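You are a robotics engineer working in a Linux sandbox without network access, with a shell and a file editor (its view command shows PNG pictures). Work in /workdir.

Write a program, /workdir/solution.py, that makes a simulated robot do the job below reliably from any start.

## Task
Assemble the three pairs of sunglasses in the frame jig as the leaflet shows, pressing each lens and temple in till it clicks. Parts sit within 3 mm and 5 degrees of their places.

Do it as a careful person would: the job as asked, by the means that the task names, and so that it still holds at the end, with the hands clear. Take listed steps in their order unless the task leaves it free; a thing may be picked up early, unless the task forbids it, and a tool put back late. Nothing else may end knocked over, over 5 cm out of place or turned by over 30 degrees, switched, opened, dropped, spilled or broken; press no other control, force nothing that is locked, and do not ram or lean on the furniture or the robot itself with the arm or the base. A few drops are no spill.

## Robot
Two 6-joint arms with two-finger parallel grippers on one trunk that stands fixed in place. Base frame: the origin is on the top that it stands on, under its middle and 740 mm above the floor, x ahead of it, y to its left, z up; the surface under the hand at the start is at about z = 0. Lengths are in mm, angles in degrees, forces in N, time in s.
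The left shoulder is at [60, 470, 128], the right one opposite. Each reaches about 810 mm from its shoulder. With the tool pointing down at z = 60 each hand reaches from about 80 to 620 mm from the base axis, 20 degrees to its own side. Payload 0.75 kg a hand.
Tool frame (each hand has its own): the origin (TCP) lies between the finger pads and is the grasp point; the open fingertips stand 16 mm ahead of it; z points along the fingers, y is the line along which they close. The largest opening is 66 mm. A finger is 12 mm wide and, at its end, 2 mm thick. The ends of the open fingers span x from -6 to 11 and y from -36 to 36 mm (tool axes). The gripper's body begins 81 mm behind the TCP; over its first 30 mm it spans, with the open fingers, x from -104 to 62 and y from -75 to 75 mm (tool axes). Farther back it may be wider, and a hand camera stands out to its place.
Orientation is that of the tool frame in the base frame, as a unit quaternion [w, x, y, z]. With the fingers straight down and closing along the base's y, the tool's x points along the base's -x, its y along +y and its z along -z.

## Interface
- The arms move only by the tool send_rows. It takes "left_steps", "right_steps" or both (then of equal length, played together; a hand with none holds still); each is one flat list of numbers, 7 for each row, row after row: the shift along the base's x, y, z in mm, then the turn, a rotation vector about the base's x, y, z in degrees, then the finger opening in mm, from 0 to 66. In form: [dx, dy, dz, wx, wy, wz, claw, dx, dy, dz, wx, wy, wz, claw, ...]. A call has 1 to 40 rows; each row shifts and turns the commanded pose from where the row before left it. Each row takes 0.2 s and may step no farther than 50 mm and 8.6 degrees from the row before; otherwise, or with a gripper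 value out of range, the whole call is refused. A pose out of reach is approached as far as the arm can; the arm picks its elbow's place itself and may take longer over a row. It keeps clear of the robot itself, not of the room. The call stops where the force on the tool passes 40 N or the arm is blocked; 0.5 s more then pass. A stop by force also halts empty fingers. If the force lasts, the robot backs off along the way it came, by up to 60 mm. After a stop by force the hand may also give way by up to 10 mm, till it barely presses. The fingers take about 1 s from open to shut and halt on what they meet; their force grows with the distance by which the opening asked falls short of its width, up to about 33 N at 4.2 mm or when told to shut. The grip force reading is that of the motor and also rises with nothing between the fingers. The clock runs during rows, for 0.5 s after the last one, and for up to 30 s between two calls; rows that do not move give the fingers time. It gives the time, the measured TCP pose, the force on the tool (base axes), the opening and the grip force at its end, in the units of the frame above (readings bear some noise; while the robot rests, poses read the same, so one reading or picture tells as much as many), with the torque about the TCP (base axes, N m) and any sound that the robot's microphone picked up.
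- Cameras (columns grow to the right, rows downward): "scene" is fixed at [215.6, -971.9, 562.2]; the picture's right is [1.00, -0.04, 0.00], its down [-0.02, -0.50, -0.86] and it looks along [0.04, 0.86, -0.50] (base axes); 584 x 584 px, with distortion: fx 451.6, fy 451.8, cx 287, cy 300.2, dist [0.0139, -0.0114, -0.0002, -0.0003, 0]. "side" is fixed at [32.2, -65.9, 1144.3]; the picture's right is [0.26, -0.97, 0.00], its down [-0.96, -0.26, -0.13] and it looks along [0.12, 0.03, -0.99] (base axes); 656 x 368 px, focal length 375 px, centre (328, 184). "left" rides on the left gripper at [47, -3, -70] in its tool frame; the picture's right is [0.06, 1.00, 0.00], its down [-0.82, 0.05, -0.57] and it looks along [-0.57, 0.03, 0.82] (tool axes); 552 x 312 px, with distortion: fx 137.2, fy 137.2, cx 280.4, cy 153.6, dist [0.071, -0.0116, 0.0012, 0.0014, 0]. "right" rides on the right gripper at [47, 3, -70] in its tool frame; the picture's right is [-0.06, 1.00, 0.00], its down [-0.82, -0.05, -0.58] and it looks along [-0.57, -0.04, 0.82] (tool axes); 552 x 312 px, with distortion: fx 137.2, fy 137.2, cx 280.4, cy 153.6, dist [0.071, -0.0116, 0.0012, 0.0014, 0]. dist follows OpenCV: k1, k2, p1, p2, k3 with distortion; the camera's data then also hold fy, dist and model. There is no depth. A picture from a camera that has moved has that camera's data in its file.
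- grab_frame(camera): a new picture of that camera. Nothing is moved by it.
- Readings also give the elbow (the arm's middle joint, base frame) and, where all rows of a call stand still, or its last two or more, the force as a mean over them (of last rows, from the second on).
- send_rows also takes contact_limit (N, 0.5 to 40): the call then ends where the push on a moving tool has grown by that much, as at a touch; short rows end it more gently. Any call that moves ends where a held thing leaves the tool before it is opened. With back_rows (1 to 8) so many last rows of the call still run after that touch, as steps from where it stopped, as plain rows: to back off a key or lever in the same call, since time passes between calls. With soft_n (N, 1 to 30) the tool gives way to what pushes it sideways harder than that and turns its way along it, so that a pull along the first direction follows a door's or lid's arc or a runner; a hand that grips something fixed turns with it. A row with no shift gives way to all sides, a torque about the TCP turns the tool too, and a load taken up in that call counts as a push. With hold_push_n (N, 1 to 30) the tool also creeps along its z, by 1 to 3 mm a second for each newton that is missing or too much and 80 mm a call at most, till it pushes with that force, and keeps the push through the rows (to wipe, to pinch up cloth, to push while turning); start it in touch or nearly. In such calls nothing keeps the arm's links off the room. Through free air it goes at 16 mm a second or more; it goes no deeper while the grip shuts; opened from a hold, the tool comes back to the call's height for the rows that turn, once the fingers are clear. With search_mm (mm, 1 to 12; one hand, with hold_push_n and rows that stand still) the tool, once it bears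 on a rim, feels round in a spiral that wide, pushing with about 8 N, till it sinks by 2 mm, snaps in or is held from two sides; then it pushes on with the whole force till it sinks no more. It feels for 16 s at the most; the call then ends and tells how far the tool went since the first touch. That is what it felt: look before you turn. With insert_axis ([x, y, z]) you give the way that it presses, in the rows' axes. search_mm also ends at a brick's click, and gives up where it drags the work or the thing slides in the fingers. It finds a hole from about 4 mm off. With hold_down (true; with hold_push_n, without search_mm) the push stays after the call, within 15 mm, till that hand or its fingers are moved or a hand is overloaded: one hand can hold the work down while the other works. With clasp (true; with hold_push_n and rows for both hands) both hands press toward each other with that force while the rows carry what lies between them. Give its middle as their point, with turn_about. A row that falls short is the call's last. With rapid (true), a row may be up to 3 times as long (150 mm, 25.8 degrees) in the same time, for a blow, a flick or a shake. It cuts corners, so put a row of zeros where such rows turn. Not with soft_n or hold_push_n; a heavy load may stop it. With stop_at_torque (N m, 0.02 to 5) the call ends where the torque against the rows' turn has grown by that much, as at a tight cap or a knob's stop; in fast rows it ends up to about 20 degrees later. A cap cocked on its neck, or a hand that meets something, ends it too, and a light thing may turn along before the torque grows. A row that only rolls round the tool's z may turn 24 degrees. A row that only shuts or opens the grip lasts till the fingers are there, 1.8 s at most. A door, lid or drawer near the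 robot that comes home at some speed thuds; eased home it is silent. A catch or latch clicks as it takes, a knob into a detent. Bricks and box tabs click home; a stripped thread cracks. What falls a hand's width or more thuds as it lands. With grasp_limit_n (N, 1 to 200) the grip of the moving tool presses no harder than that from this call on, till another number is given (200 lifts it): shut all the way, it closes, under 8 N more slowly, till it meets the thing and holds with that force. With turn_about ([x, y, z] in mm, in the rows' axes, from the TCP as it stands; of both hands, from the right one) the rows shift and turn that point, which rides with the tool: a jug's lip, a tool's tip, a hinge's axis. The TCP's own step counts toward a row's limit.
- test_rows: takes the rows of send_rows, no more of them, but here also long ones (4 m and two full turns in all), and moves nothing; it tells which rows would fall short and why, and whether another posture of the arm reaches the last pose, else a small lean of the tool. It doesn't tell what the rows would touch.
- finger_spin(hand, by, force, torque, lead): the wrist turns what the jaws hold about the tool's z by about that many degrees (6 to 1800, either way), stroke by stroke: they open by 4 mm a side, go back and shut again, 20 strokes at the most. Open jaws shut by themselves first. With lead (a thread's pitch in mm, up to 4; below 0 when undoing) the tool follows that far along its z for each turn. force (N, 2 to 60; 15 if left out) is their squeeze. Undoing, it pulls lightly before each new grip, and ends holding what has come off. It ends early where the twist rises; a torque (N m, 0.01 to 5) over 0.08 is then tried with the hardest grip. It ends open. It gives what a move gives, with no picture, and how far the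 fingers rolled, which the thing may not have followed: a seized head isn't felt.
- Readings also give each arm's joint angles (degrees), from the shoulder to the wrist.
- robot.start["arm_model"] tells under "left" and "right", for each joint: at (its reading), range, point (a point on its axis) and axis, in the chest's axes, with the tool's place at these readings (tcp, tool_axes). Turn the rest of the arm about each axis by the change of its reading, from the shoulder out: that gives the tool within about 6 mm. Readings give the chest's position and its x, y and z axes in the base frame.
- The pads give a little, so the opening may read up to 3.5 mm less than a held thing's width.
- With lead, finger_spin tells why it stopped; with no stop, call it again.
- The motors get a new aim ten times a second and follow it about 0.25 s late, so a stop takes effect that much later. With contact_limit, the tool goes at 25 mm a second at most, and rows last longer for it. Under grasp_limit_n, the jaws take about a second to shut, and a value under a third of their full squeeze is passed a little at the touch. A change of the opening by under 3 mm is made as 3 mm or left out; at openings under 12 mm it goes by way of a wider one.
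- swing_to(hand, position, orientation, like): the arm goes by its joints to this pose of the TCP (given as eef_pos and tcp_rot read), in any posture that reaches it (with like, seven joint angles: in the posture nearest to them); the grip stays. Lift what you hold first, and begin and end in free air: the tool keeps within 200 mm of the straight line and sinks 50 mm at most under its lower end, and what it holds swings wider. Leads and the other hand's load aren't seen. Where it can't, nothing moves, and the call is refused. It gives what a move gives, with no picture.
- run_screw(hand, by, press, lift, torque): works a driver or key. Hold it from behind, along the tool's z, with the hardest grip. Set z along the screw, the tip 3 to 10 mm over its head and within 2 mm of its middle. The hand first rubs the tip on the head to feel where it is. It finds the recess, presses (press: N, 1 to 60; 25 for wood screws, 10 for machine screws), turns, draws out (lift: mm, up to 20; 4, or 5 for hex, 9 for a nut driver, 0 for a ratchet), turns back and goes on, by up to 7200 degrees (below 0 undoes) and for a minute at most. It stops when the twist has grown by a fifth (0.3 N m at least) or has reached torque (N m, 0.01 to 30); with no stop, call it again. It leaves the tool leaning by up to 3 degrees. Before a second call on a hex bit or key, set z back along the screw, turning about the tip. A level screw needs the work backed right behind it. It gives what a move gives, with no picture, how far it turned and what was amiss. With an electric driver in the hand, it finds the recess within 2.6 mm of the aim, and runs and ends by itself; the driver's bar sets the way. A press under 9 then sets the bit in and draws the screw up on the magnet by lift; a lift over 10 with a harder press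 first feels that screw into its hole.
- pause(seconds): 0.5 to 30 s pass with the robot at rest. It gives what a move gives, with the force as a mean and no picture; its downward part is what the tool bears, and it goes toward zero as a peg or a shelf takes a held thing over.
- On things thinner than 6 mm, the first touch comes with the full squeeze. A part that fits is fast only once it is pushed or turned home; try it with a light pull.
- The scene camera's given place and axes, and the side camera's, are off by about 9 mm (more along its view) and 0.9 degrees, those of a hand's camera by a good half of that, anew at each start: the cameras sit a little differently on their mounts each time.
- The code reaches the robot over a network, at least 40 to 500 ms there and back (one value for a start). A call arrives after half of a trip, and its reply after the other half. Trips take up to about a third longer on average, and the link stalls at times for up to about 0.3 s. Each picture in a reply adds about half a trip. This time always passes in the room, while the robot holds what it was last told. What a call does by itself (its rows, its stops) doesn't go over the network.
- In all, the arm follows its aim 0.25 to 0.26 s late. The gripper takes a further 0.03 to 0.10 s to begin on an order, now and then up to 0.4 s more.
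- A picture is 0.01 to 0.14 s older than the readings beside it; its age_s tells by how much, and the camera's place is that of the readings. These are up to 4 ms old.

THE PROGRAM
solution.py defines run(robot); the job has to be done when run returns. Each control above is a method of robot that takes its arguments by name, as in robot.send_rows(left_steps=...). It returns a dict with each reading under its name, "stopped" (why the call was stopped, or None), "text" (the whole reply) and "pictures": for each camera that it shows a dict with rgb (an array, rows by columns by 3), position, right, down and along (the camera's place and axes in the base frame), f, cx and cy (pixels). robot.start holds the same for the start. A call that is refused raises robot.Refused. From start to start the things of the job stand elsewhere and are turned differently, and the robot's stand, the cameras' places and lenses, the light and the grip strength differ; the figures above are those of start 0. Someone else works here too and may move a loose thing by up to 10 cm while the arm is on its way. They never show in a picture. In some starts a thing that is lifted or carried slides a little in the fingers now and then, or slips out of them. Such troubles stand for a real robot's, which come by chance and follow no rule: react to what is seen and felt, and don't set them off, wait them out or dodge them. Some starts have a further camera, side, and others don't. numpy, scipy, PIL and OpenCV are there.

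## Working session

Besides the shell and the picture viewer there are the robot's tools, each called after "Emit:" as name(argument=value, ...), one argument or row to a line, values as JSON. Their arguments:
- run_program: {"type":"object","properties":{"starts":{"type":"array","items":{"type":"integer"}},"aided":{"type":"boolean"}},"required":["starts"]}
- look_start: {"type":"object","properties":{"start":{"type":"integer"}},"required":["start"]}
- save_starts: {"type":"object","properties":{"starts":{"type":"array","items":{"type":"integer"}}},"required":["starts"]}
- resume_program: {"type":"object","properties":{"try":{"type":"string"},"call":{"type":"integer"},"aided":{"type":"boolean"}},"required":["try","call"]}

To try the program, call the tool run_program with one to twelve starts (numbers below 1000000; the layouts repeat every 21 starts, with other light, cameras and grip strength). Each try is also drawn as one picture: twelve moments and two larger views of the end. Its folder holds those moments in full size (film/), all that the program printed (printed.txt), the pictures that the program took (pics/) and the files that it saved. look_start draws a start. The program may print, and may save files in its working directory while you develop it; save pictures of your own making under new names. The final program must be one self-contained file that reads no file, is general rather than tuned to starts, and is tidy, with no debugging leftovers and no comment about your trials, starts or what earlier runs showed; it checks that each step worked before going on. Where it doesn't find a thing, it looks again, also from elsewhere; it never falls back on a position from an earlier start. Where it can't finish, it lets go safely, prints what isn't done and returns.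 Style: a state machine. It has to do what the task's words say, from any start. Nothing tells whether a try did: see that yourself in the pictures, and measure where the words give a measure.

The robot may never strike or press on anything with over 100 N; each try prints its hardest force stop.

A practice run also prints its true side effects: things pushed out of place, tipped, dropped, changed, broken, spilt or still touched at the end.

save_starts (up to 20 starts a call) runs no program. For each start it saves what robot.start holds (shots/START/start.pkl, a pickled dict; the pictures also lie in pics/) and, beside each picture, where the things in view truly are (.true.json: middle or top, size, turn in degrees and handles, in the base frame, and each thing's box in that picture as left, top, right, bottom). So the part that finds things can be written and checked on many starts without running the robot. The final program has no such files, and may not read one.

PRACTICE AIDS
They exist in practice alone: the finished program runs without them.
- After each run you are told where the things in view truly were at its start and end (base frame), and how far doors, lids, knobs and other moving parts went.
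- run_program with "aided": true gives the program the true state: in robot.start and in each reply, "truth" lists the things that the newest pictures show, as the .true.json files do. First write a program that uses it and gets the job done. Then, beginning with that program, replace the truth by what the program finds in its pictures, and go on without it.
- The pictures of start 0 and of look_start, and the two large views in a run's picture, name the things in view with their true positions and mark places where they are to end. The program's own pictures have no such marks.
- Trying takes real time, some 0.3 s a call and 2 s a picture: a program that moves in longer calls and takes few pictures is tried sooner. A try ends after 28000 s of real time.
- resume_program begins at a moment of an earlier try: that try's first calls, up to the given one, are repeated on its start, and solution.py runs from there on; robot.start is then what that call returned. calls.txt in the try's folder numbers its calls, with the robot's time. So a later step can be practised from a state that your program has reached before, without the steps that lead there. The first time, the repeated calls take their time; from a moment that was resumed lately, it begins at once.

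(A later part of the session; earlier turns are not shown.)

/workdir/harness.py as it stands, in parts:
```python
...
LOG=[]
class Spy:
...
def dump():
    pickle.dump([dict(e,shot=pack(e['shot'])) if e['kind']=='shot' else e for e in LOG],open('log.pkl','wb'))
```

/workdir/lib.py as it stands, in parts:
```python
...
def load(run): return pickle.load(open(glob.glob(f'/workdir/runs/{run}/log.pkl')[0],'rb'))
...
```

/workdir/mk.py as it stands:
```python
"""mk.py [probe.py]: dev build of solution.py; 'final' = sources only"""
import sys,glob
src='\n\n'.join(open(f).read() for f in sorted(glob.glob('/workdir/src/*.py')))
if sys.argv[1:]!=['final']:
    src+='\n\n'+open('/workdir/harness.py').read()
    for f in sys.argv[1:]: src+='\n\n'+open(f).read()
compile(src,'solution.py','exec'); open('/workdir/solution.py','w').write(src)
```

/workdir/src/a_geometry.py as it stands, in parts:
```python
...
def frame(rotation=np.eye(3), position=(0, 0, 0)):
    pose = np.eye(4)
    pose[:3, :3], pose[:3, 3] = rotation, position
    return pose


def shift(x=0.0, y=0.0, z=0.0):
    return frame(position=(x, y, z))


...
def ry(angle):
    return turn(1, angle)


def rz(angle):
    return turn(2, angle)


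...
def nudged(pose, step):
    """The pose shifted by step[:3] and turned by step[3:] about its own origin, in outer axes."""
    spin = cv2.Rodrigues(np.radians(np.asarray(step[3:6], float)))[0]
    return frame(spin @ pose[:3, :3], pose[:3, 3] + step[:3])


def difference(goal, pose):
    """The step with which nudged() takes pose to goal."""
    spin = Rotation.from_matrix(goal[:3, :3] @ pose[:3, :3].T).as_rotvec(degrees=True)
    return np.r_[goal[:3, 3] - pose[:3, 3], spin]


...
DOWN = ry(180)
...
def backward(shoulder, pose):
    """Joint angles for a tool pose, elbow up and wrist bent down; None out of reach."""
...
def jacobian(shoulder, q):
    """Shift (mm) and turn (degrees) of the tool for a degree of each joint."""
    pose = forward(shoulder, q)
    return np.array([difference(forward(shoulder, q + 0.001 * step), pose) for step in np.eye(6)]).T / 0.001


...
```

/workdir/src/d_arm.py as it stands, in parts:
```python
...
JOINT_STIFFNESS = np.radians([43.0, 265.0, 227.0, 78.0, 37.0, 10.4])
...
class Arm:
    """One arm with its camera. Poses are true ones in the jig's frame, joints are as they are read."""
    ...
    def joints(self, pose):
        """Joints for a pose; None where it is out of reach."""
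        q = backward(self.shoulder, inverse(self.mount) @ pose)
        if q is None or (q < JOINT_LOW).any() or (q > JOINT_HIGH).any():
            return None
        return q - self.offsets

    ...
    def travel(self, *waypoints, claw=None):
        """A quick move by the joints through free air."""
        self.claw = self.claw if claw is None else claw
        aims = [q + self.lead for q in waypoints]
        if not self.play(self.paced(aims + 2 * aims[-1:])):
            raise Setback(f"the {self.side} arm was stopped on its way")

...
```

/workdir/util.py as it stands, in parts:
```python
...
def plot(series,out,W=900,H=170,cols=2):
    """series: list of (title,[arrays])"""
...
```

```bash
cd /workdir; cat > t8.py <<'E'
from lib import *
import sys
def rp(r,side):
    w,x,y,z=r[side+'_tcp_rot']; return frame(Rotation.from_quat([x,y,z,w]).as_matrix(),r[side+'_eef_pos'])
for run,st in (('010_start14',14),('010_start6',6)):
    S=pickle.load(open(f'shots/{st}/start.pkl','rb'))
    C={s:rp(S,s) for s in ('left','right')}
    print(run,S['left_eef_pos'],S['left_joint angles'],S['right_eef_pos'])
    for e in [e for e in load(run) if e['kind']=='send_rows'][:16]:
        n=0
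        for s in C:
            for row in np.reshape(e['kw'].get(s+'_steps',[]),(-1,7)): C[s]=nudged(C[s],row[:6]); n+=1
        print(e['n'],list(e['kw'])[0][0],n,e['r']['t'],difference(C['left'],rp(e['r'],'left')).round(1),difference(C['right'],rp(e['r'],'right')).round(1))
E
python t8.py
```

```text
010_start14 [350.0, 56.2, 238.1] [55.0, 37.0, 0.0, 32.4, 0.0, 111.6, 54.9] [411.8, -427.0, 263.2]
1 r 5 1.6 [ 0.3 -0.1 -0.3 -0.  -0.1 -0. ] [-1.9 -0.3 -0.6  0.3 -0.6  0.2]
3 l 10 5.1 [-3.   1.7 10.2 -1.2 -1.8  0. ] [-1.5 -0.3 -0.3  0.3 -0.6  0.1]
5 l 9 8.0 [ 1.6 -1.1 -8.8 -0.3 -1.7  0.4] [-1.5 -0.4 -0.4  0.1 -0.6  0.1]
7 l 9 10.7 [ 2.6 -0.8  4.7 -0.6 -2.2  1.7] [-1.2 -0.3 -0.4  0.1 -0.5  0.1]
9 l 10 13.7 [ 1.8 -7.2 12.9 -1.4 -2.1  0.7] [-1.  -0.3 -0.3  0.1 -0.5  0.1]
11 l 10 16.6 [ 2.1 -4.5 -3.3  0.1  0.4  0.7] [-0.8 -0.2 -0.3  0.1 -0.4  0.1]
13 l 8 19.2 [ 0.9 -1.4  7.4 -0.7 -0.8 -0.3] [-0.5 -0.5 -0.5  0.1 -0.4  0.1]
15 l 10 22.2 [ 1.1 -4.6 -3.1  0.3 -1.5 -0.2] [-0.4 -0.5 -0.6 -0.  -0.4  0.1]
17 l 10 26.1 [-0.3 -0.6 -2.4 -0.1 -0.6  0.3] [-0.3 -0.5 -0.8 -0.  -0.3  0.1]
19 l 9 28.8 [ 3.6 -6.3 -7.1  0.   0.2  0.2] [-0.2 -0.5 -0.9 -0.  -0.3  0.1]
20 l 4 30.2 [  1.5  -1.8 -11.7   1.1   0.9  -0.2] [-0.1 -0.4 -0.7 -0.  -0.2  0.1]
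21 l 4 31.7 [  1.9  -1.1 -11.3   1.    0.4  -0.2] [-0.1 -0.4 -0.7 -0.  -0.2  0.1]
22 l 4 33.1 [  1.2  -1.  -10.3   0.9   0.5   0. ] [-0.1 -0.3 -0.8 -0.  -0.2  0.1]
23 l 4 34.7 [  1.3  -1.2 -10.9   1.1   0.5  -0.1] [ 0.  -0.3 -0.9 -0.  -0.2  0.1]
25 l 9 37.4 [ 0.5 -2.5 -1.3 -1.   0.5  0.4] [ 0.  -0.3 -1.  -0.  -0.1  0.1]
26 l 4 38.9 [ 2.3 -7.4  3.  -1.3  0.5  0.7] [ 0.1 -0.3 -1.  -0.  -0.1  0.1]
010_start6 [289.9, 18.1, 213.7] [63.0, 34.2, 0.0, 42.1, 0.0, 104.4, 63.0] [405.4, -354.8, 257.9]
1 r 6 1.9 [-0.4 -0.3  0.1 -0.1  0.1 -0.1] [-5.9 -3.3 -2.3 -0.  -0.6 -0.2]
3 l 10 5.4 [-1.7  3.8 11.4 -1.1 -2.4 -0.1] [-5.5 -3.1 -1.8 -0.  -0.6 -0.1]
5 l 9 8.6 [ 2.  -0.8 -7.4 -0.4 -1.4  0.2] [-5.4 -3.  -1.8 -0.  -0.6 -0.1]
7 l 9 11.6 [ 1.4  0.2  8.5 -1.  -2.6  1.3] [-5.2 -2.8 -1.7 -0.  -0.6 -0.1]
9 l 11 15.0 [ 0.9 -5.2 15.2 -1.2 -2.1  0.7] [-5.  -2.7 -1.7 -0.  -0.6 -0.1]
11 l 10 18.3 [ 1.2 -4.2 -5.   0.4  0.1  0.4] [-4.9 -2.6 -1.8 -0.  -0.5 -0.1]
13 l 8 21.2 [ 0.8 -1.1  9.8 -0.9 -1.  -0.5] [-4.6 -2.6 -1.8 -0.  -0.5 -0.1]
15 l 10 24.5 [ 2.  -4.2 -5.3  0.7 -1.5 -0.3] [-4.3 -2.6 -1.6 -0.  -0.5 -0. ]
17 l 12 28.8 [-0.9 -0.9 -2.6  0.5 -1.1  0.4] [-4.1 -2.5 -1.5 -0.  -0.5 -0. ]
19 l 9 31.7 [  2.4  -2.7 -12.2   1.    0.8   0.1] [-4.  -2.4 -1.5 -0.  -0.4 -0. ]
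20 l 4 33.2 [  1.5  -0.8 -12.9   1.2   0.6  -0.2] [-4.  -2.3 -1.5 -0.  -0.4 -0. ]
21 l 4 34.8 [  1.   -0.7 -14.5   1.3   0.7  -0.1] [-3.9 -2.3 -1.6 -0.  -0.4 -0. ]
22 l 4 36.3 [  1.6  -1.5 -11.4   1.4   0.6  -0.1] [-3.9 -2.3 -1.6 -0.  -0.4 -0. ]
23 l 4 38.0 [  2.7  -0.8 -10.7   1.3   0.8  -0. ] [-3.8 -2.3 -1.6 -0.  -0.4 -0. ]
25 l 10 41.1 [-0.3 -3.  -5.1 -0.1  0.3  0.4] [-3.8 -2.3 -1.7 -0.  -0.3 -0. ]
26 l 4 42.6 [ 2.1 -7.1 -4.2 -0.6  0.5  0.3] [-3.7 -2.3 -1.8 -0.  -0.3 -0. ]
```

```bash
cd /workdir; cat > p4.py <<'E'
def run(robot):
  robot=Spy(robot); L,R=Arm(robot,'left'),Arm(robot,'right')
  try:
    R.travel(R.joints(shift(380,-300,200)@rz(63.3)@DOWN@ry(-21.7)))
    L.travel(L.joints(shift(380,250,200)@rz(-20)@DOWN@ry(-5)))
    def go(rows,tag):
        flat=[float(v) for r in rows for v in [*r,66]]
        r=robot.send_rows(left_steps=flat,right_steps=flat); LOG[-1]['tag']=tag
    Z=[0]*6
    go([[0,0,0,0,0,-2],Z,[0,0,0,0,0,2],Z],'pre')
    for s in (1,-1,1):
        for i in range(12): go([[0,0,0,0,0,.1*s]],'A')
    for i in range(7): go([[0,0,36,0,0,0],Z,[0,0,-36,0,0,0],Z],'Bfast')
    for i in range(7): go([[0,0,36,0,0,0],Z]+[[0,0,-6,0,0,0]]*6+[Z],'Bslow')
    for i in range(7): go([[0,0,36,1.8,2.4,1.2],Z]+[[0,0,-6,-.3,-.4,-.2]]*6+[Z],'Crot')
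    for i in range(7): go([[0,0,36,1.8,2.4,1.2],[0,0,0,-1.8,-2.4,-1.2]]+[[0,0,-6,0,0,0]]*6+[Z],'Drot')
  finally: dump()
E
python mk.py p4.py
```

```text
(no output)
```

Emit:
run_program(
  starts=[6],
  aided=true,
)

```text
start 6: the program ran to its end; ended at 105 s after 67 calls; force stops 0; side effects: none; picture: runs/011_start6/film.png
truly, at the start (base frame, mm): black sunglass front middle [376.0, 14.0, 18.0], turned 58.0 degrees; brown sunglass front middle [363.0, 322.0, 23.0], turned 101.0 degrees; red sunglass front middle [202.0, 273.0, 6.0], turned 121.0 degrees; green left-hand lens middle [430.0, -143.0, 25.0], turned -90.0 degrees; green right-hand lens middle [430.0, -217.0, 25.0], turned -90.0 degrees; orange left-hand lens middle [278.0, -143.0, 25.0], turned -90.0 degrees; orange right-hand lens middle [278.0, -217.0, 25.0], turned -90.0 degrees; grey left-hand lens middle [354.0, -143.0, 25.0], turned -90.0 degrees; grey right-hand lens middle [354.0, -217.0, 25.0], turned -90.0 degrees; black left-hand plug-in temple middle [170.0, -191.0, 4.0], turned 175.0 degrees; black right-hand plug-in temple middle [454.0, -418.0, 3.0], turned -148.0 degrees; brown left-hand plug-in temple middle [282.0, -417.0, 5.0], turned 9.0 degrees; brown right-hand plug-in temple middle [520.0, -269.0, 2.0], turned 30.0 degrees; red left-hand plug-in temple middle [539.0, -265.0, 5.0], turned -29.0 degrees; red right-hand plug-in temple middle [205.0, -348.0, 5.0], turned 64.0 degrees; temple holder middle [375.0, -322.0, 17.0], turned -90.0 degrees
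truly, at the end (base frame, mm): black sunglass front middle [376.0, 14.0, 18.0], turned 58.0 degrees; brown sunglass front middle [363.0, 322.0, 23.0], turned 101.0 degrees; red sunglass front middle [202.0, 273.0, 6.0], turned 121.0 degrees; green left-hand lens middle [430.0, -143.0, 25.0], turned -90.0 degrees; green right-hand lens middle [430.0, -217.0, 25.0], turned -90.0 degrees; orange left-hand lens middle [278.0, -143.0, 25.0], turned -90.0 degrees; orange right-hand lens middle [278.0, -217.0, 25.0], turned -90.0 degrees; grey left-hand lens middle [354.0, -143.0, 25.0], turned -90.0 degrees; grey right-hand lens middle [354.0, -217.0, 25.0], turned -90.0 degrees; black left-hand plug-in temple middle [170.0, -191.0, 4.0], turned 175.0 degrees; black right-hand plug-in temple middle [454.0, -418.0, 3.0], turned -148.0 degrees; brown left-hand plug-in temple middle [282.0, -417.0, 5.0], turned 9.0 degrees; brown right-hand plug-in temple middle [520.0, -269.0, 2.0], turned 30.0 degrees; red left-hand plug-in temple middle [539.0, -265.0, 5.0], turned -29.0 degrees; red right-hand plug-in temple middle [205.0, -348.0, 5.0], turned 64.0 degrees; temple holder middle [375.0, -322.0, 17.0], turned -90.0 degrees
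```

```bash
cd /workdir; cat > t8.py <<'E'
from lib import *
def rp(r,side):
    w,x,y,z=r[side+'_tcp_rot']; return frame(Rotation.from_quat([x,y,z,w]).as_matrix(),r[side+'_eef_pos'])
L=[e for e in load('011_start6') if 'tag' in e]
f=lambda v,p=1:' '.join(f'{x:{4+p}.{p}f}' for x in v)
for e in L:
    print(e['tag'][:5].ljust(5),*[f(difference(rp(e['r'],s),rp(L[0]['r'],s)))+' |'+f(e['r'][s+'_ft_torque'],2)+' ||' for s in ('left','right')])
E
python t8.py
```

```text
pre     0.0   0.0   0.0   0.0   0.0   0.0 | -0.03   0.06  -0.02 ||   0.0   0.0   0.0   0.0   0.0   0.0 |  0.00  -0.16  -0.09 ||
A      -0.1   0.0   0.1   0.0   0.0   0.0 | -0.05   0.08  -0.01 ||  -0.1   0.0   0.0   0.1   0.1   0.0 |  0.01  -0.15  -0.07 ||
A      -0.1   0.0   0.2   0.0   0.0   0.0 | -0.06   0.06  -0.05 ||  -0.2   0.3   0.3   0.2  -0.2   0.4 |  0.00  -0.18  -0.07 ||
A      -0.2  -0.1   0.3   0.0   0.0   0.0 |  0.00   0.08  -0.03 ||  -0.2   0.2   0.4   0.2  -0.2   0.4 |  0.02  -0.21  -0.03 ||
A      -0.3   0.0   0.4  -0.0   0.0   0.3 | -0.03   0.05   0.00 ||  -0.2   0.2   0.6   0.2  -0.2   0.4 |  0.01  -0.19  -0.07 ||
A      -0.7   0.5  -0.3  -0.0   0.0   0.3 |  0.05   0.22   0.00 ||  -0.1   0.3   0.8   0.2  -0.2   0.4 | -0.02  -0.08   0.00 ||
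A      -0.8   0.6  -0.3   0.1  -0.0   0.4 |  0.06   0.11   0.02 ||  -0.1   0.2   1.0   0.2  -0.2   0.4 | -0.02  -0.09  -0.04 ||
A      -0.6   0.5  -0.2  -0.0  -0.1   0.4 |  0.08   0.20  -0.03 ||  -0.1   0.2   1.0   0.2  -0.2   0.4 | -0.04  -0.12  -0.07 ||
A      -0.6   0.5  -0.2  -0.0  -0.1   0.6 | -0.02   0.07   0.00 ||  -0.9   0.1   0.8  -0.1  -0.1   0.7 |  0.13  -0.12  -0.08 ||
A      -0.7   0.6  -0.1  -0.0  -0.1   0.6 |  0.00   0.06  -0.01 ||  -0.9   0.2   1.0   0.1  -0.1   0.7 |  0.06  -0.13  -0.09 ||
A      -0.7   0.6   0.0  -0.0  -0.1   0.6 | -0.04   0.06  -0.03 ||  -0.8   0.2   1.2   0.1  -0.1   0.7 |  0.03   0.07  -0.02 ||
A      -0.7   0.7   0.1  -0.0  -0.1   0.8 |  0.11   0.17  -0.06 ||  -0.8   0.2   1.3   0.1  -0.1   0.7 |  0.01   0.06   0.01 ||
A      -0.8   0.7   0.1  -0.1  -0.1   1.2 |  0.09   0.20  -0.05 ||  -0.7   0.1   1.8  -0.0  -0.3   1.2 | -0.13   0.19   0.01 ||
A      -0.8   0.7   0.2  -0.2  -0.2   1.2 |  0.11   0.18   0.00 ||  -0.7   0.1   1.8   0.1  -0.3   1.4 | -0.13   0.16   0.04 ||
A      -0.9   0.7   0.2  -0.2  -0.2   1.2 |  0.09   0.16  -0.02 ||  -0.6  -0.2   1.8   0.1  -0.5   1.3 | -0.10   0.07   0.01 ||
A      -0.6   0.6   0.2  -0.2  -0.1   0.7 |  0.13   0.18   0.02 ||  -0.9  -0.3   1.8   0.1  -0.2   1.0 |  0.06  -0.14  -0.04 ||
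A      -0.6   0.7   0.3  -0.2  -0.1   0.7 |  0.12   0.17  -0.01 ||  -0.9  -0.3   2.0   0.1  -0.2   1.0 |  0.08  -0.14  -0.03 ||
A      -0.6   0.7   0.3  -0.2  -0.1   0.7 |  0.11   0.17   0.00 ||  -0.8  -0.3   2.1   0.1  -0.2   1.0 |  0.09  -0.12   0.01 ||
A      -0.6   0.8   0.4  -0.2  -0.2   0.7 |  0.09   0.13   0.02 ||  -0.8  -0.2   2.3   0.1  -0.2   1.0 |  0.03  -0.14  -0.01 ||
A      -0.4   0.7   0.5  -0.2  -0.3   0.7 |  0.09   0.17   0.04 ||  -1.0  -0.2   2.2   0.1  -0.2   1.0 |  0.08  -0.19  -0.02 ||
A      -0.4   0.7   0.6  -0.2  -0.3   0.7 |  0.08   0.15   0.01 ||  -0.7  -0.5   2.1  -0.1  -0.2   0.4 | -0.03   0.19   0.06 ||
A      -0.2   0.5   0.0  -0.2  -0.4   0.5 |  0.14   0.23   0.03 ||  -0.7  -0.5   2.1   0.0  -0.2   0.5 | -0.02   0.19   0.02 ||
A      -0.3   0.6  -0.1  -0.2  -0.4   0.3 |  0.03   0.11   0.00 ||  -0.7  -0.5   2.0   0.0  -0.2   0.5 | -0.01   0.19   0.06 ||
A      -0.3   0.6   0.0  -0.2  -0.4   0.3 |  0.02   0.04   0.02 ||  -0.8  -0.5   2.0  -0.0  -0.4   0.5 | -0.01   0.20   0.04 ||
A      -0.3   0.6   0.1  -0.2  -0.4  -0.1 | -0.12  -0.15   0.01 ||  -0.8  -0.5   2.1  -0.0  -0.4   0.5 | -0.03   0.19   0.03 ||
A      -0.3   0.6   0.3  -0.2  -0.4  -0.1 | -0.09  -0.16   0.02 ||  -0.8  -0.5   2.1  -0.0  -0.4   0.5 | -0.03   0.14   0.06 ||
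A      -0.8   1.0   0.4  -0.1  -0.3  -0.1 | -0.13  -0.17   0.08 ||  -0.8  -0.5   2.1  -0.0  -0.4   0.5 |  0.00   0.19   0.04 ||
A      -0.8   1.0   0.7  -0.2  -0.3   0.3 |  0.07   0.20  -0.06 ||  -0.8  -0.5   2.1  -0.0  -0.4   0.5 | -0.03   0.16   0.03 ||
A      -0.8   0.9   0.7  -0.2  -0.3   0.3 |  0.07   0.22  -0.02 ||  -0.8  -0.5   2.2  -0.0  -0.4   0.5 | -0.03   0.10   0.03 ||
A      -1.0   1.0   0.9  -0.2  -0.3   0.3 |  0.07   0.21  -0.02 ||  -0.7  -0.5   2.3  -0.0  -0.4   0.5 |  0.04  -0.08  -0.05 ||
A      -1.0   1.0   1.0  -0.2  -0.4   0.3 |  0.05   0.16  -0.01 ||  -0.7  -0.4   2.4  -0.0  -0.4   0.5 | -0.02   0.05   0.01 ||
A      -1.0   1.0   1.1  -0.2  -0.4   0.5 | -0.14  -0.13   0.00 ||  -0.6   0.6   3.2   0.3  -0.5   1.1 | -0.08   0.01   0.03 ||
A      -1.2   1.1   1.2  -0.2  -0.3   0.7 | -0.14  -0.17   0.00 ||  -0.3  -0.3   3.4   0.4  -0.6   1.0 | -0.03  -0.17  -0.08 ||
A      -1.1   1.1   1.4  -0.2  -0.4   0.7 | -0.14  -0.15  -0.02 ||  -0.2  -0.4   3.5   0.4  -0.6   1.0 | -0.03  -0.14  -0.06 ||
A      -1.1   1.1   1.6  -0.2  -0.4   0.7 | -0.13  -0.18   0.00 ||  -0.3  -0.4   3.5   0.4  -0.6   1.0 | -0.07   0.06   0.02 ||
A      -1.2   1.1   1.7  -0.2  -0.4   1.0 | -0.14  -0.15   0.00 ||  -0.3  -0.5   3.4   0.4  -0.6   1.0 | -0.08   0.06   0.01 ||
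A      -1.2   1.1   1.9  -0.3  -0.4   1.0 | -0.11  -0.14  -0.02 ||  -0.4  -0.5   3.4   0.4  -0.6   1.0 | -0.07   0.05   0.02 ||
Bfast  -2.3   1.1  -0.5  -0.2  -0.2   1.1 |  0.12   0.22  -0.02 ||   1.7  -1.1   5.3   0.2  -1.0   0.7 | -0.13   0.19   0.04 ||
Bfast  -0.5   0.3   3.2  -0.4  -0.7   1.0 |  0.09   0.22  -0.01 ||   1.0  -0.6   6.3   0.1  -0.9   0.8 | -0.12   0.19   0.04 ||
Bfast  -1.4   0.3   0.0  -0.4  -0.5   1.0 |  0.10   0.20  -0.01 ||   0.5  -0.2   7.8   0.2  -0.8   1.5 | -0.12   0.17   0.07 ||
Bfast  -1.6  -1.7   3.8  -0.5  -0.7   1.0 |  0.09   0.22  -0.01 ||   0.5  -1.7   7.0   0.2  -0.6   1.6 | -0.12   0.16   0.06 ||
Bfast  -1.4  -1.7   6.1  -0.5  -0.7   1.0 |  0.07   0.17   0.00 ||   0.6  -1.6   8.0   0.2  -0.7   1.2 | -0.05   0.16   0.05 ||
Bfast   0.2  -0.8   8.2  -0.6  -0.9   1.0 |  0.08   0.19   0.06 ||  -0.3  -0.3   4.9   0.2  -0.6   1.1 | -0.13   0.17   0.04 ||
Bfast  -0.6  -0.5   7.4  -0.4  -0.7   1.0 |  0.08   0.22  -0.06 ||  -1.0   0.3   5.1   0.1  -0.5   1.1 | -0.13   0.17   0.04 ||
Bslow  -0.1  -0.3   7.3  -0.5  -0.7   1.0 |  0.09   0.22  -0.01 ||  -0.7   0.4   5.3   0.3  -0.7   1.5 | -0.10   0.18   0.04 ||
Bslow   0.5   0.8   7.1  -0.4  -0.7   1.0 |  0.11   0.17  -0.02 ||   0.0   0.0   7.2   0.3  -1.0   1.4 | -0.10   0.18   0.02 ||
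Bslow   0.5   0.3   7.7  -0.5  -0.8   1.0 |  0.14   0.21   0.01 ||   0.3  -0.9   6.3   0.3  -1.0   1.4 | -0.13   0.18   0.03 ||
Bslow   0.0   0.9   4.4  -0.4  -0.7   1.2 |  0.12   0.15   0.01 ||   0.2   0.2   7.5   0.3  -0.9   1.3 | -0.14   0.21   0.04 ||
Bslow  -0.2   0.6   5.6  -0.4  -0.7   1.2 |  0.09   0.19  -0.04 ||   0.1  -0.9   8.2   0.3  -0.8   1.3 | -0.11   0.20   0.04 ||
Bslow  -0.7   0.1   5.9  -0.4  -0.7   1.2 |  0.09   0.18   0.03 ||   0.6  -1.7   6.0   0.3  -0.9   1.3 | -0.09   0.19   0.06 ||
Bslow  -1.2   1.0   4.8  -0.3  -0.5   1.2 |  0.15   0.17   0.00 ||  -0.2   0.1   6.2   0.2  -0.8   1.0 | -0.14   0.18   0.07 ||
Crot   -0.3   0.2   1.2  -0.1  -0.2   1.3 |  0.09   0.21   0.04 ||   1.2  -0.1   6.2   0.5  -0.9   1.2 |  0.02   0.11   0.02 ||
Crot    0.7   0.4  -1.7   0.2   0.2   1.1 |  0.12   0.17   0.06 ||   1.3  -1.9   6.3   0.6  -0.8   1.3 |  0.01   0.15   0.05 ||
Crot    0.7   0.4  -1.2   0.2   0.3   1.4 |  0.09   0.22   0.00 ||   0.6  -0.9   1.1   0.2  -0.2   1.4 |  0.02   0.14   0.08 ||
Crot    1.3  -0.5  -2.3   0.2   0.2   1.2 |  0.13   0.22  -0.01 ||   1.0  -0.7   2.9   0.3  -0.3   1.3 | -0.02   0.22   0.06 ||
Crot    0.0   0.0  -1.5   0.2   0.2   1.2 |  0.10   0.17  -0.01 ||   0.5  -1.0   2.1   0.3  -0.3   1.3 |  0.04   0.18   0.08 ||
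Crot   -0.4  -0.5  -1.8   0.1   0.1   1.3 |  0.12   0.18   0.02 ||   1.0  -1.2   3.4   0.4  -0.3   1.3 | -0.02   0.24   0.09 ||
Crot    0.9   1.0  -0.7   0.2   0.1   1.2 |  0.12   0.17   0.02 ||   0.6   0.2   3.6   0.4  -0.3   1.3 |  0.03   0.18   0.06 ||
Drot    1.4   0.7   0.9   0.1  -0.1   1.2 |  0.10   0.21   0.02 ||  -0.2  -0.4   3.2  -0.1  -0.4   1.5 | -0.08   0.20   0.06 ||
Drot    1.0   0.3   0.8   0.1  -0.1   1.2 |  0.06   0.18   0.02 ||  -0.1  -1.0   2.7   0.2  -0.2   1.2 | -0.13   0.17   0.05 ||
Drot    0.3  -0.4   2.1  -0.1  -0.2   1.2 |  0.16   0.19   0.02 ||   1.3   0.2   4.7   0.1  -0.7   0.9 | -0.15   0.19   0.05 ||
Drot    0.6  -0.4   1.2  -0.1  -0.3   1.2 |  0.10   0.18   0.00 ||   0.9  -0.9   5.4   0.2  -0.5   1.2 | -0.11   0.19   0.06 ||
Drot   -0.2  -0.1  -0.7   0.0  -0.2   1.2 |  0.13   0.17   0.01 ||   0.8  -1.3   3.5   0.4  -0.5   1.1 | -0.10   0.17   0.10 ||
Drot    0.2  -0.4   1.3  -0.1  -0.2   1.4 |  0.11   0.18   0.02 ||   0.0  -1.3   4.8   0.2  -0.4   1.2 | -0.07   0.19   0.07 ||
Drot   -0.6   0.1   2.1   0.1  -0.1   1.0 |  0.11   0.20   0.00 ||   0.2  -0.9   4.8   0.2  -0.4   1.1 | -0.14   0.14   0.08 ||
```

```bash
cd /workdir; cat > t8.py <<'E'
from lib import *
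def rp(r,side):
    w,x,y,z=r[side+'_tcp_rot']; return frame(Rotation.from_quat([x,y,z,w]).as_matrix(),r[side+'_eef_pos'])
L=[e for e in load('011_start6') if 'tag' in e]
ser=[]
out={}
for s,sg in (('left',1),('right',-1)):
    sh=np.array([60,470*sg,127.8]); C=rp(L[0]['r'],s); Q=[];A=[];T=[];Qr=[]
    for k,e in enumerate(L):
        if k:
            for row in np.reshape(e['kw'][s+'_steps'],(-1,7)): C=nudged(C,row[:6])
        q=backward(sh,rp(e['r'],s)); J=jacobian(sh,q)
        Q.append(q); A.append(backward(sh,C)); Qr.append(np.delete(e['r'][s+'_joint angles'],2))
        T.append((J[:3].T@e['r'][s+'_force'])*180/np.pi/1000+J[3:].T@e['r'][s+'_ft_torque'])
    Q,A,T=map(np.array,(Q,A,T))
    out[s]=[(f'{s} q{i+1} blue q, red cmd, green q+tau/kp',[Q[:,i]-Q[0,i],A[:,i]-Q[0,i],Q[:,i]-Q[0,i]+T[:,i]/JOINT_STIFFNESS[i]]) for i in range(6)]
plot([x for p in zip(out['left'],out['right']) for x in p],'v/a.png',W=800,H=190)
E
python t8.py
```

```text
(no output)
```

View /workdir/v/a.png

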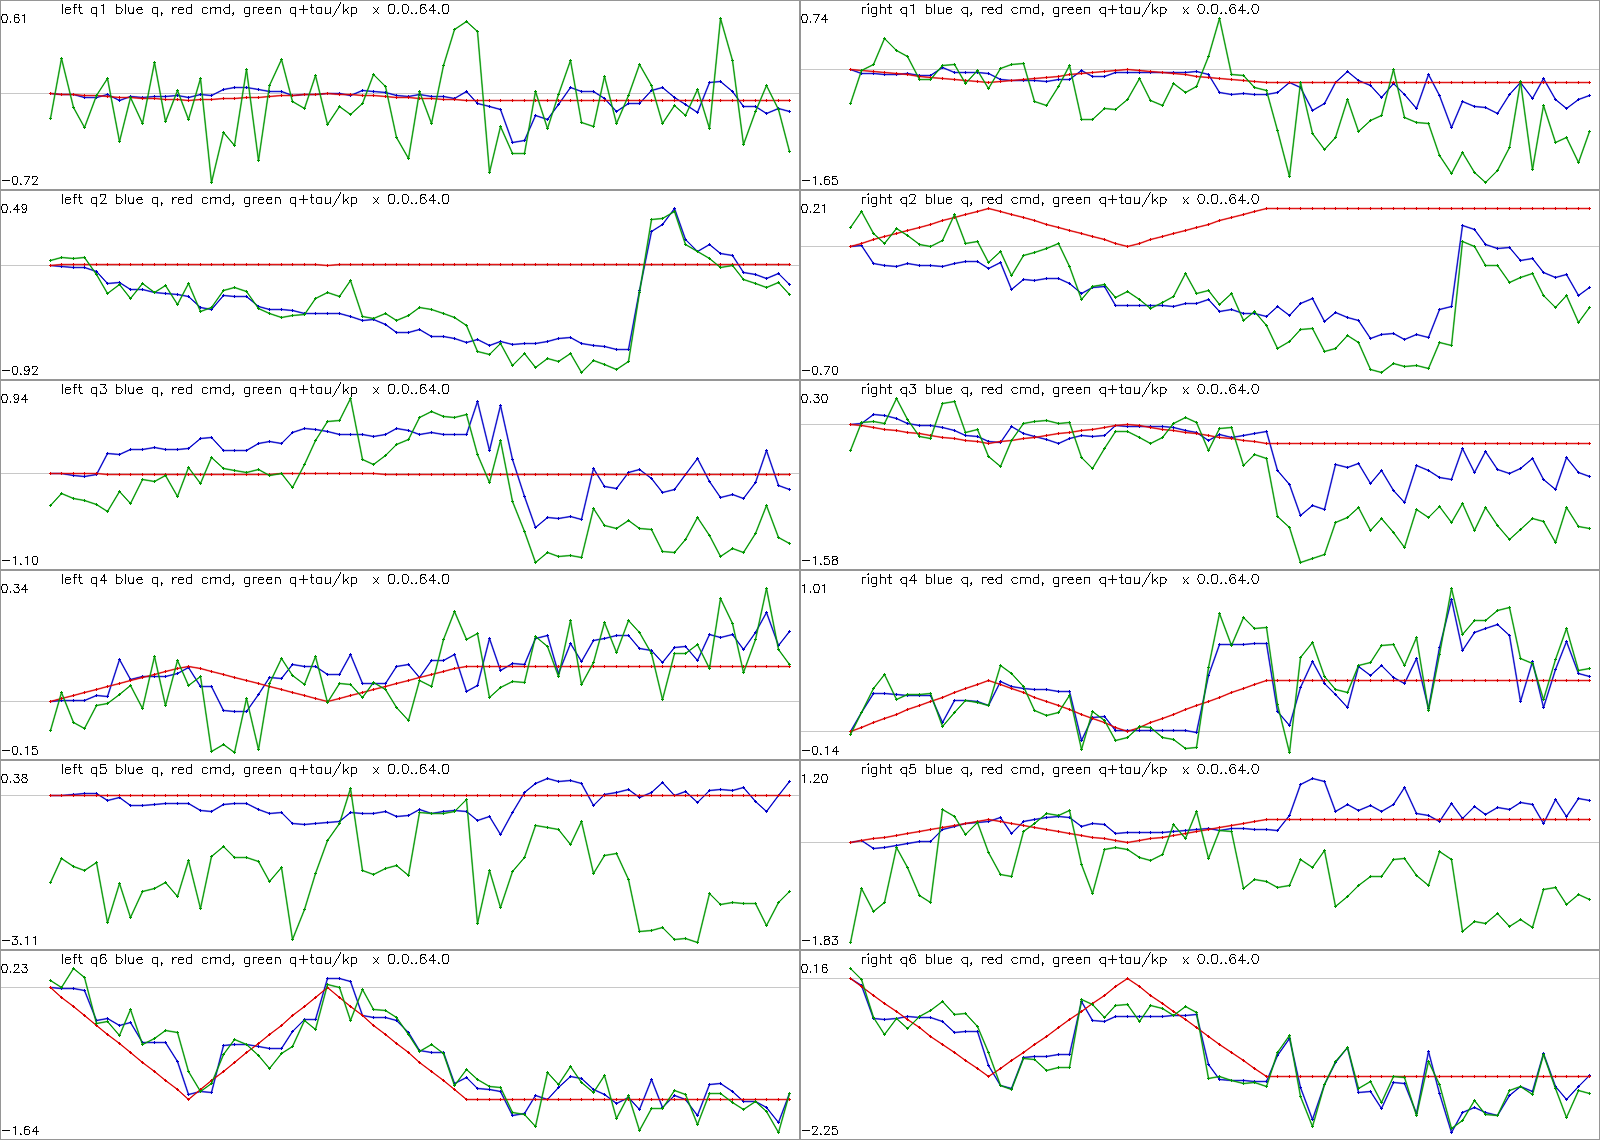

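```bash
cd /workdir; cat > p4.py <<'E'
def run(robot):
  robot=Spy(robot); L,R=Arm(robot,'left'),Arm(robot,'right')
  try:
    R.travel(R.joints(shift(380,-300,200)@rz(63.3)@DOWN@ry(-21.7)))
    def go(rows,tag,**kw):
        flat=[float(v) for r in rows for v in [*r,66]]
        r=robot.send_rows(right_steps=flat,**kw); LOG[-1]['tag']=tag
    Z=[0]*6
    go([[0,0,0,0,0,-2],Z,[0,0,0,0,0,2],Z],'pre')
    for i in range(12): go([[0,0,0,0,0,.1]],'Asoft',soft_n=30)
    for i in range(6): go([[0,0,18,0,0,0]]*2+[[0,0,-6,0,0,0]]*6,'Bsoft',soft_n=30)
    for i in range(6): go([[0,0,18,0,0,0]]*2+[[0,0,-6,0,0,0]]*6,'Bcon',contact_limit=40)
    for i in range(14): go([[0,0,-.5,0,0,0]],'Zstep')
    for i in range(24): go([[.5,0,0,0,0,0]],'Xstep')
    for i in range(5): go([Z],'zero')
  finally: dump()
E
python mk.py p4.py
```

```text
(no output)
```

Emit:
run_program(
  starts=[6],
  aided=true,
)

```text
start 6: the program ran to its end; ended at 92 s after 69 calls; force stops 0; side effects: none; picture: runs/012_start6/film.png
truly, at the start (base frame, mm): black sunglass front middle [376.0, 14.0, 18.0], turned 58.0 degrees; brown sunglass front middle [363.0, 322.0, 23.0], turned 101.0 degrees; red sunglass front middle [202.0, 273.0, 6.0], turned 121.0 degrees; green left-hand lens middle [430.0, -143.0, 25.0], turned -90.0 degrees; green right-hand lens middle [430.0, -217.0, 25.0], turned -90.0 degrees; orange left-hand lens middle [278.0, -143.0, 25.0], turned -90.0 degrees; orange right-hand lens middle [278.0, -217.0, 25.0], turned -90.0 degrees; grey left-hand lens middle [354.0, -143.0, 25.0], turned -90.0 degrees; grey right-hand lens middle [354.0, -217.0, 25.0], turned -90.0 degrees; black left-hand plug-in temple middle [170.0, -191.0, 4.0], turned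 175.0 degrees; black right-hand plug-in temple middle [454.0, -418.0, 3.0], turned -148.0 degrees; brown left-hand plug-in temple middle [282.0, -417.0, 5.0], turned 9.0 degrees; brown right-hand plug-in temple middle [520.0, -269.0, 2.0], turned 30.0 degrees; red left-hand plug-in temple middle [539.0, -265.0, 5.0], turned -29.0 degrees; red right-hand plug-in temple middle [205.0, -348.0, 5.0], turned 64.0 degrees; temple holder middle [375.0, -322.0, 17.0], turned -90.0 degrees
truly, at the end (base frame, mm): black sunglass front middle [376.0, 14.0, 18.0], turned 58.0 degrees; brown sunglass front middle [363.0, 322.0, 23.0], turned 101.0 degrees; red sunglass front middle [202.0, 273.0, 6.0], turned 121.0 degrees; green left-hand lens middle [430.0, -143.0, 25.0], turned -90.0 degrees; green right-hand lens middle [430.0, -217.0, 25.0], turned -90.0 degrees; orange left-hand lens middle [278.0, -143.0, 25.0], turned -90.0 degrees; orange right-hand lens middle [278.0, -217.0, 25.0], turned -90.0 degrees; grey left-hand lens middle [354.0, -143.0, 25.0], turned -90.0 degrees; grey right-hand lens middle [354.0, -217.0, 25.0], turned -90.0 degrees; black left-hand plug-in temple middle [170.0, -191.0, 4.0], turned 175.0 degrees; black right-hand plug-in temple middle [454.0, -418.0, 3.0], turned -148.0 degrees; brown left-hand plug-in temple middle [282.0, -417.0, 5.0], turned 9.0 degrees; brown right-hand plug-in temple middle [520.0, -269.0, 2.0], turned 30.0 degrees; red left-hand plug-in temple middle [539.0, -265.0, 5.0], turned -29.0 degrees; red right-hand plug-in temple middle [205.0, -348.0, 5.0], turned 64.0 degrees; temple holder middle [375.0, -322.0, 17.0], turned -90.0 degrees
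```

```bash
cd /workdir; cat > t8.py <<'E'
from lib import *
def rp(r,side):
    w,x,y,z=r[side+'_tcp_rot']; return frame(Rotation.from_quat([x,y,z,w]).as_matrix(),r[side+'_eef_pos'])
L=[e for e in load('012_start6') if 'tag' in e]
f=lambda v,p=1:' '.join(f'{x:{4+p}.{p}f}' for x in v)
s='right'
for e in L:
    print(e['tag'][:5].ljust(5),e['r']['t'],f(difference(rp(e['r'],s),rp(L[0]['r'],s))),'|',f(np.delete(np.subtract(e['r'][s+'_joint angles'],L[0]['r'][s+'_joint angles']),2)),'|',f(e['r'][s+'_ft_torque'],2),'|',f(e['r'][s+'_force'],0))
E
python t8.py
```

```text
pre   4.4   0.0   0.0   0.0   0.0   0.0   0.0 |   0.0   0.0   0.0   0.0   0.0   0.0 |   0.01  -0.19  -0.07 |    4    3   -1
Asoft 5.3  -0.1  -0.2   0.0   0.1  -0.1  -0.0 |   0.0  -0.1   0.1   0.0   0.0  -0.1 |  -0.07  -0.03   0.00 |    5    2    0
Asoft 6.3  -0.2  -0.2   0.0   0.1  -0.1  -0.0 |   0.0  -0.1   0.1   0.0   0.0  -0.1 |  -0.03  -0.02  -0.06 |    5    1   -0
Asoft 7.2  -0.1  -0.5   0.2   0.0  -0.2   0.6 |  -0.1  -0.1   0.1   0.1   0.0  -0.8 |  -0.01  -0.18  -0.04 |    4    3   -0
Asoft 8.2  -0.3  -0.8   0.3   0.1  -0.3   0.5 |  -0.1  -0.1   0.1   0.2   0.0  -0.8 |   0.00  -0.15  -0.05 |    4    2   -1
Asoft 9.1  -0.4  -0.9   0.3   0.1  -0.3   0.5 |  -0.1  -0.1   0.1   0.2   0.0  -0.8 |  -0.02  -0.17  -0.03 |    3    2   -1
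Asoft 10.1  -0.4  -0.9   0.4   0.1  -0.3   0.5 |  -0.1  -0.2   0.1   0.2   0.1  -0.8 |  -0.05  -0.15  -0.02 |    4    2   -1
Asoft 11.0  -0.5  -1.0   0.5   0.1  -0.3   0.5 |  -0.2  -0.2   0.1   0.2   0.1  -0.8 |  -0.02  -0.14  -0.06 |    4    2   -1
Asoft 12.0  -0.5  -1.1   0.5   0.1  -0.3   0.5 |  -0.2  -0.2   0.1   0.2   0.1  -0.8 |  -0.05  -0.14  -0.01 |    4    2   -0
Asoft 12.9  -0.7  -0.8   0.6   0.1  -0.3   1.0 |  -0.2  -0.2   0.1   0.3   0.1  -1.3 |  -0.06   0.02   0.03 |    5    2    1
Asoft 13.9  -0.8  -0.8   0.6   0.1  -0.3   1.0 |  -0.2  -0.2   0.2   0.3   0.1  -1.3 |  -0.06  -0.02   0.00 |    4    1    0
Asoft 14.8  -0.5  -0.8   0.6   0.1  -0.3   1.0 |  -0.2  -0.2   0.2   0.3   0.1  -1.3 |  -0.08   0.05   0.02 |    5    2    0
Asoft 15.8  -0.5  -0.9   0.7   0.1  -0.3   1.0 |  -0.2  -0.3   0.2   0.3   0.1  -1.3 |  -0.07   0.06   0.00 |    5    2    1
Bsoft 18.1  -0.4  -0.6   4.1   0.2  -0.4   1.2 |  -0.2  -0.3  -0.4   0.3   0.6  -1.3 |  -0.12   0.18   0.08 |    6    2    3
Bsoft 20.5  -0.5  -0.7   4.1   0.2  -0.4   1.2 |  -0.2  -0.3  -0.3   0.3   0.6  -1.3 |  -0.11   0.14   0.03 |    7    3    4
Bsoft 22.8  -0.6  -0.8   4.3   0.2  -0.4   1.2 |  -0.2  -0.4  -0.3   0.3   0.6  -1.3 |  -0.14   0.17   0.03 |    6    1    4
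Bsoft 25.1  -0.7  -0.9   4.3   0.2  -0.4   1.2 |  -0.2  -0.4  -0.3   0.3   0.6  -1.4 |  -0.14   0.14   0.08 |    7    2    4
Bsoft 27.5  -0.4  -0.8   5.1   0.2  -0.5   1.2 |  -0.2  -0.4  -0.4   0.3   0.6  -1.4 |  -0.10   0.17   0.03 |    5    2    4
Bsoft 29.8  -0.3  -0.9   5.2   0.2  -0.7   1.1 |  -0.2  -0.5  -0.4   0.3   0.5  -1.3 |  -0.07   0.17   0.09 |    5    2    4
Bcon  33.5  -0.2  -1.4   5.4   0.2  -0.7   1.1 |  -0.4  -0.5  -0.4   0.3   0.6  -1.4 |  -0.11   0.18   0.03 |    5    2    3
Bcon  37.1  -0.1  -1.6   5.2   0.2  -0.8   1.0 |  -0.4  -0.6  -0.3   0.3   0.4  -1.5 |  -0.12   0.18   0.06 |    4    1    4
Bcon  40.7  -0.6  -1.3   5.5   0.3  -0.8   1.0 |  -0.3  -0.6  -0.3   0.3   0.5  -1.5 |  -0.08   0.17   0.03 |    4    2    4
Bcon  44.3  -0.3  -1.5   6.2   0.4  -0.9   0.9 |  -0.3  -0.7  -0.4   0.3   0.5  -1.2 |  -0.08   0.15   0.04 |    4    1    4
Bcon  48.0  -0.1  -0.7   7.3   0.3  -1.0   1.1 |  -0.2  -0.7  -0.5   0.3   0.6  -1.3 |  -0.12   0.18   0.06 |    4    2    4
Bcon  51.6  -1.1  -1.3   6.5   0.3  -0.8   1.0 |  -0.3  -0.7  -0.4   0.2   0.7  -1.1 |  -0.11   0.20   0.06 |    5    1    4
Zstep 52.5  -1.2  -1.3   5.8   0.3  -0.8   1.0 |  -0.2  -0.7  -0.3   0.3   0.6  -1.3 |  -0.14   0.17   0.06 |    5    2    4
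Zstep 53.5  -0.7  -1.2   5.5   0.2  -0.9   1.0 |  -0.2  -0.7  -0.2   0.3   0.3  -1.3 |  -0.13   0.20   0.04 |    4    0    4
Zstep 54.4  -0.8  -1.2   5.3   0.2  -0.9   1.0 |  -0.2  -0.7  -0.1   0.3   0.3  -1.3 |  -0.05   0.02  -0.03 |    3    1    2
Zstep 55.4  -0.5  -0.9   5.2   0.2  -0.9   1.0 |  -0.2  -0.7  -0.1   0.3   0.2  -1.3 |  -0.12   0.18   0.06 |    4    1    4
Zstep 56.4  -0.6  -0.9   5.0   0.2  -0.9   1.0 |  -0.2  -0.7   0.0   0.3   0.2  -1.3 |  -0.10   0.16   0.07 |    3    1    3
Zstep 57.3  -0.6  -0.8   4.5   0.4  -1.0   1.0 |  -0.2  -0.7   0.1   0.3   0.0  -1.4 |  -0.10   0.17   0.03 |    4    0    5
Zstep 58.3  -0.4  -0.7   4.3   0.4  -1.1   0.9 |  -0.2  -0.7   0.1   0.3  -0.1  -1.4 |  -0.09   0.20   0.05 |    3    1    4
Zstep 59.2  -1.0  -1.0   2.7   0.4  -1.0   1.1 |  -0.2  -0.7   0.4   0.4  -0.3  -1.6 |  -0.09   0.15   0.07 |    4    1    3
Zstep 60.1  -1.3  -0.9   1.8   0.3  -1.0   1.1 |  -0.2  -0.7   0.6   0.4  -0.4  -1.6 |  -0.09   0.19   0.08 |    5    1    4
Zstep 61.1  -1.4  -0.9   1.5   0.2  -1.0   1.2 |  -0.2  -0.7   0.6   0.4  -0.5  -1.7 |  -0.04  -0.04   0.01 |    2    1    2
Zstep 62.0  -1.5  -1.0   1.4   0.2  -1.0   1.2 |  -0.2  -0.7   0.7   0.4  -0.5  -1.7 |  -0.07  -0.05   0.03 |    3    1    1
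Zstep 63.0  -1.4  -1.0   1.3   0.2  -1.0   1.2 |  -0.2  -0.7   0.7   0.4  -0.5  -1.7 |  -0.13   0.17   0.04 |    2    0    2
Zstep 63.9  -0.8  -0.8   1.3   0.5  -1.1   1.2 |  -0.2  -0.7   0.7   0.5  -0.7  -1.7 |  -0.08   0.18   0.05 |    3    1    4
Zstep 64.9  -0.9  -0.8   1.0   0.3  -1.1   1.2 |  -0.2  -0.7   0.8   0.5  -0.7  -1.8 |  -0.09   0.17   0.04 |    3    0    3
Xstep 65.8  -1.0  -0.9   0.7   0.3  -1.1   1.2 |  -0.2  -0.7   0.8   0.5  -0.8  -1.8 |  -0.10   0.17   0.03 |    2    1    3
Xstep 66.8  -0.9  -0.8   0.6   0.3  -1.1   1.2 |  -0.2  -0.7   0.8   0.5  -0.8  -1.8 |  -0.12   0.18   0.08 |    2    1    4
Xstep 67.7  -1.1  -0.9   0.4   0.3  -1.1   1.3 |  -0.2  -0.7   0.9   0.5  -0.8  -1.9 |  -0.12   0.15   0.07 |   -0    1    2
Xstep 68.7  -1.1  -0.9   0.3   0.3  -1.1   1.3 |  -0.2  -0.7   0.9   0.5  -0.8  -1.9 |  -0.11   0.18   0.03 |   -1    0    2
Xstep 69.6  -1.1  -0.9   0.1   0.3  -1.1   1.3 |  -0.2  -0.7   0.9   0.5  -0.9  -1.9 |  -0.12   0.13   0.03 |   -1    0    2
Xstep 70.6  -0.8  -1.4   0.1   0.3  -1.1   1.3 |  -0.3  -0.7   0.9   0.5  -0.9  -2.0 |  -0.05  -0.02  -0.01 |   -3   -1    0
Xstep 71.5  -0.5  -1.6   0.1   0.3  -1.1   1.3 |  -0.3  -0.7   0.9   0.5  -0.9  -2.0 |  -0.03   0.03   0.00 |   -4   -1   -0
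Xstep 72.5  -0.4  -1.5   0.2   0.5  -1.1   1.2 |  -0.3  -0.7   0.9   0.5  -0.9  -2.0 |  -0.02  -0.07  -0.03 |   -6   -1   -1
Xstep 73.4   0.0  -1.4  -1.3   0.2  -1.0   1.2 |  -0.4  -0.4   0.8   0.5  -0.9  -2.1 |  -0.04  -0.08  -0.04 |   -8   -2   -2
Xstep 74.3   0.3  -1.4  -1.2   0.2  -1.0   1.2 |  -0.4  -0.4   0.8   0.6  -0.9  -2.1 |  -0.02  -0.04  -0.03 |   -6   -2   -3
Xstep 75.3   0.9  -1.3  -1.5   0.2  -1.0   1.2 |  -0.4  -0.2   0.7   0.6  -0.9  -2.1 |  -0.04  -0.08  -0.02 |   -9   -3   -4
Xstep 76.2   1.1  -1.2  -1.2   0.2  -1.0   1.2 |  -0.4  -0.2   0.6   0.6  -0.9  -2.1 |  -0.08  -0.06   0.01 |   -8   -2   -4
Xstep 77.1   1.7  -1.2  -1.5   0.2  -1.0   1.2 |  -0.4  -0.1   0.6   0.6  -0.8  -2.2 |  -0.03  -0.04  -0.03 |   -8   -3   -4
Xstep 78.1   1.9  -1.2  -1.3   0.2  -1.0   1.2 |  -0.5  -0.1   0.5   0.6  -0.8  -2.2 |  -0.07  -0.05  -0.02 |   -8   -2   -3
Xstep 79.0   2.3  -1.2  -1.7   0.2  -1.0   1.2 |  -0.5   0.1   0.4   0.6  -0.8  -2.2 |  -0.05  -0.04  -0.04 |   -9   -2   -3
Xstep 80.0   3.8  -1.1  -1.1   0.4  -1.0   1.2 |  -0.5   0.2   0.1   0.6  -0.8  -2.2 |  -0.03  -0.17  -0.06 |   -9   -1   -4
Xstep 81.0   4.1  -1.1  -0.6   0.3  -1.1   1.2 |  -0.5   0.2   0.0   0.6  -0.8  -2.2 |   0.00  -0.17  -0.08 |   -7   -2   -3
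Xstep 81.9   4.8  -1.4  -1.5   0.2  -1.0   1.2 |  -0.7   0.5   0.0   0.6  -0.8  -2.4 |  -0.05  -0.02   0.00 |   -8   -2   -3
Xstep 82.8   5.0  -1.3  -1.4   0.2  -1.0   1.2 |  -0.7   0.5  -0.1   0.6  -0.8  -2.4 |  -0.03  -0.02   0.03 |   -7   -2   -3
Xstep 83.8   5.2  -1.3  -1.2   0.4  -1.0   1.2 |  -0.7   0.5  -0.1   0.6  -0.8  -2.4 |  -0.04  -0.03   0.02 |   -6   -3   -2
Xstep 84.7   5.7  -1.1  -1.2   0.3  -1.1   1.2 |  -0.7   0.5  -0.1   0.6  -0.8  -2.4 |  -0.03  -0.03   0.02 |   -6   -1   -2
Xstep 85.7   6.3  -1.1  -1.4   0.2  -1.0   1.2 |  -0.7   0.7  -0.3   0.6  -0.8  -2.4 |  -0.01  -0.15  -0.08 |   -9   -2   -3
Xstep 86.6   6.8  -1.6  -1.2   0.3  -1.1   1.2 |  -0.8   0.7  -0.3   0.7  -0.8  -2.5 |   0.01  -0.12  -0.06 |   -7   -2   -4
Xstep 87.6   7.2  -1.7  -1.4   0.3  -1.1   1.2 |  -0.9   0.7  -0.4   0.7  -0.8  -2.7 |  -0.03  -0.03  -0.01 |   -6   -1   -1
zero  88.5   7.4  -1.8  -1.3   0.3  -1.1   1.2 |  -0.9   0.8  -0.4   0.7  -0.8  -2.7 |  -0.04  -0.01  -0.05 |   -6   -1   -1
zero  89.5   7.6  -1.8  -1.2   0.3  -1.1   1.2 |  -0.9   0.8  -0.4   0.7  -0.8  -2.7 |  -0.07  -0.03  -0.04 |   -4   -1   -1
zero  90.4   7.7  -1.8  -1.1   0.3  -1.1   1.2 |  -0.9   0.8  -0.4   0.7  -0.8  -2.7 |  -0.04  -0.01   0.00 |   -5   -1   -2
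zero  91.4   7.8  -2.1  -0.9   0.5  -1.1   1.2 |  -1.0   0.8  -0.5   0.7  -0.8  -2.7 |  -0.06  -0.04  -0.04 |   -6   -1   -2
zero  92.3   7.9  -2.1  -0.8   0.5  -1.1   1.2 |  -1.0   0.8  -0.5   0.7  -0.8  -2.7 |  -0.06   0.00  -0.02 |   -5   -0   -1
```

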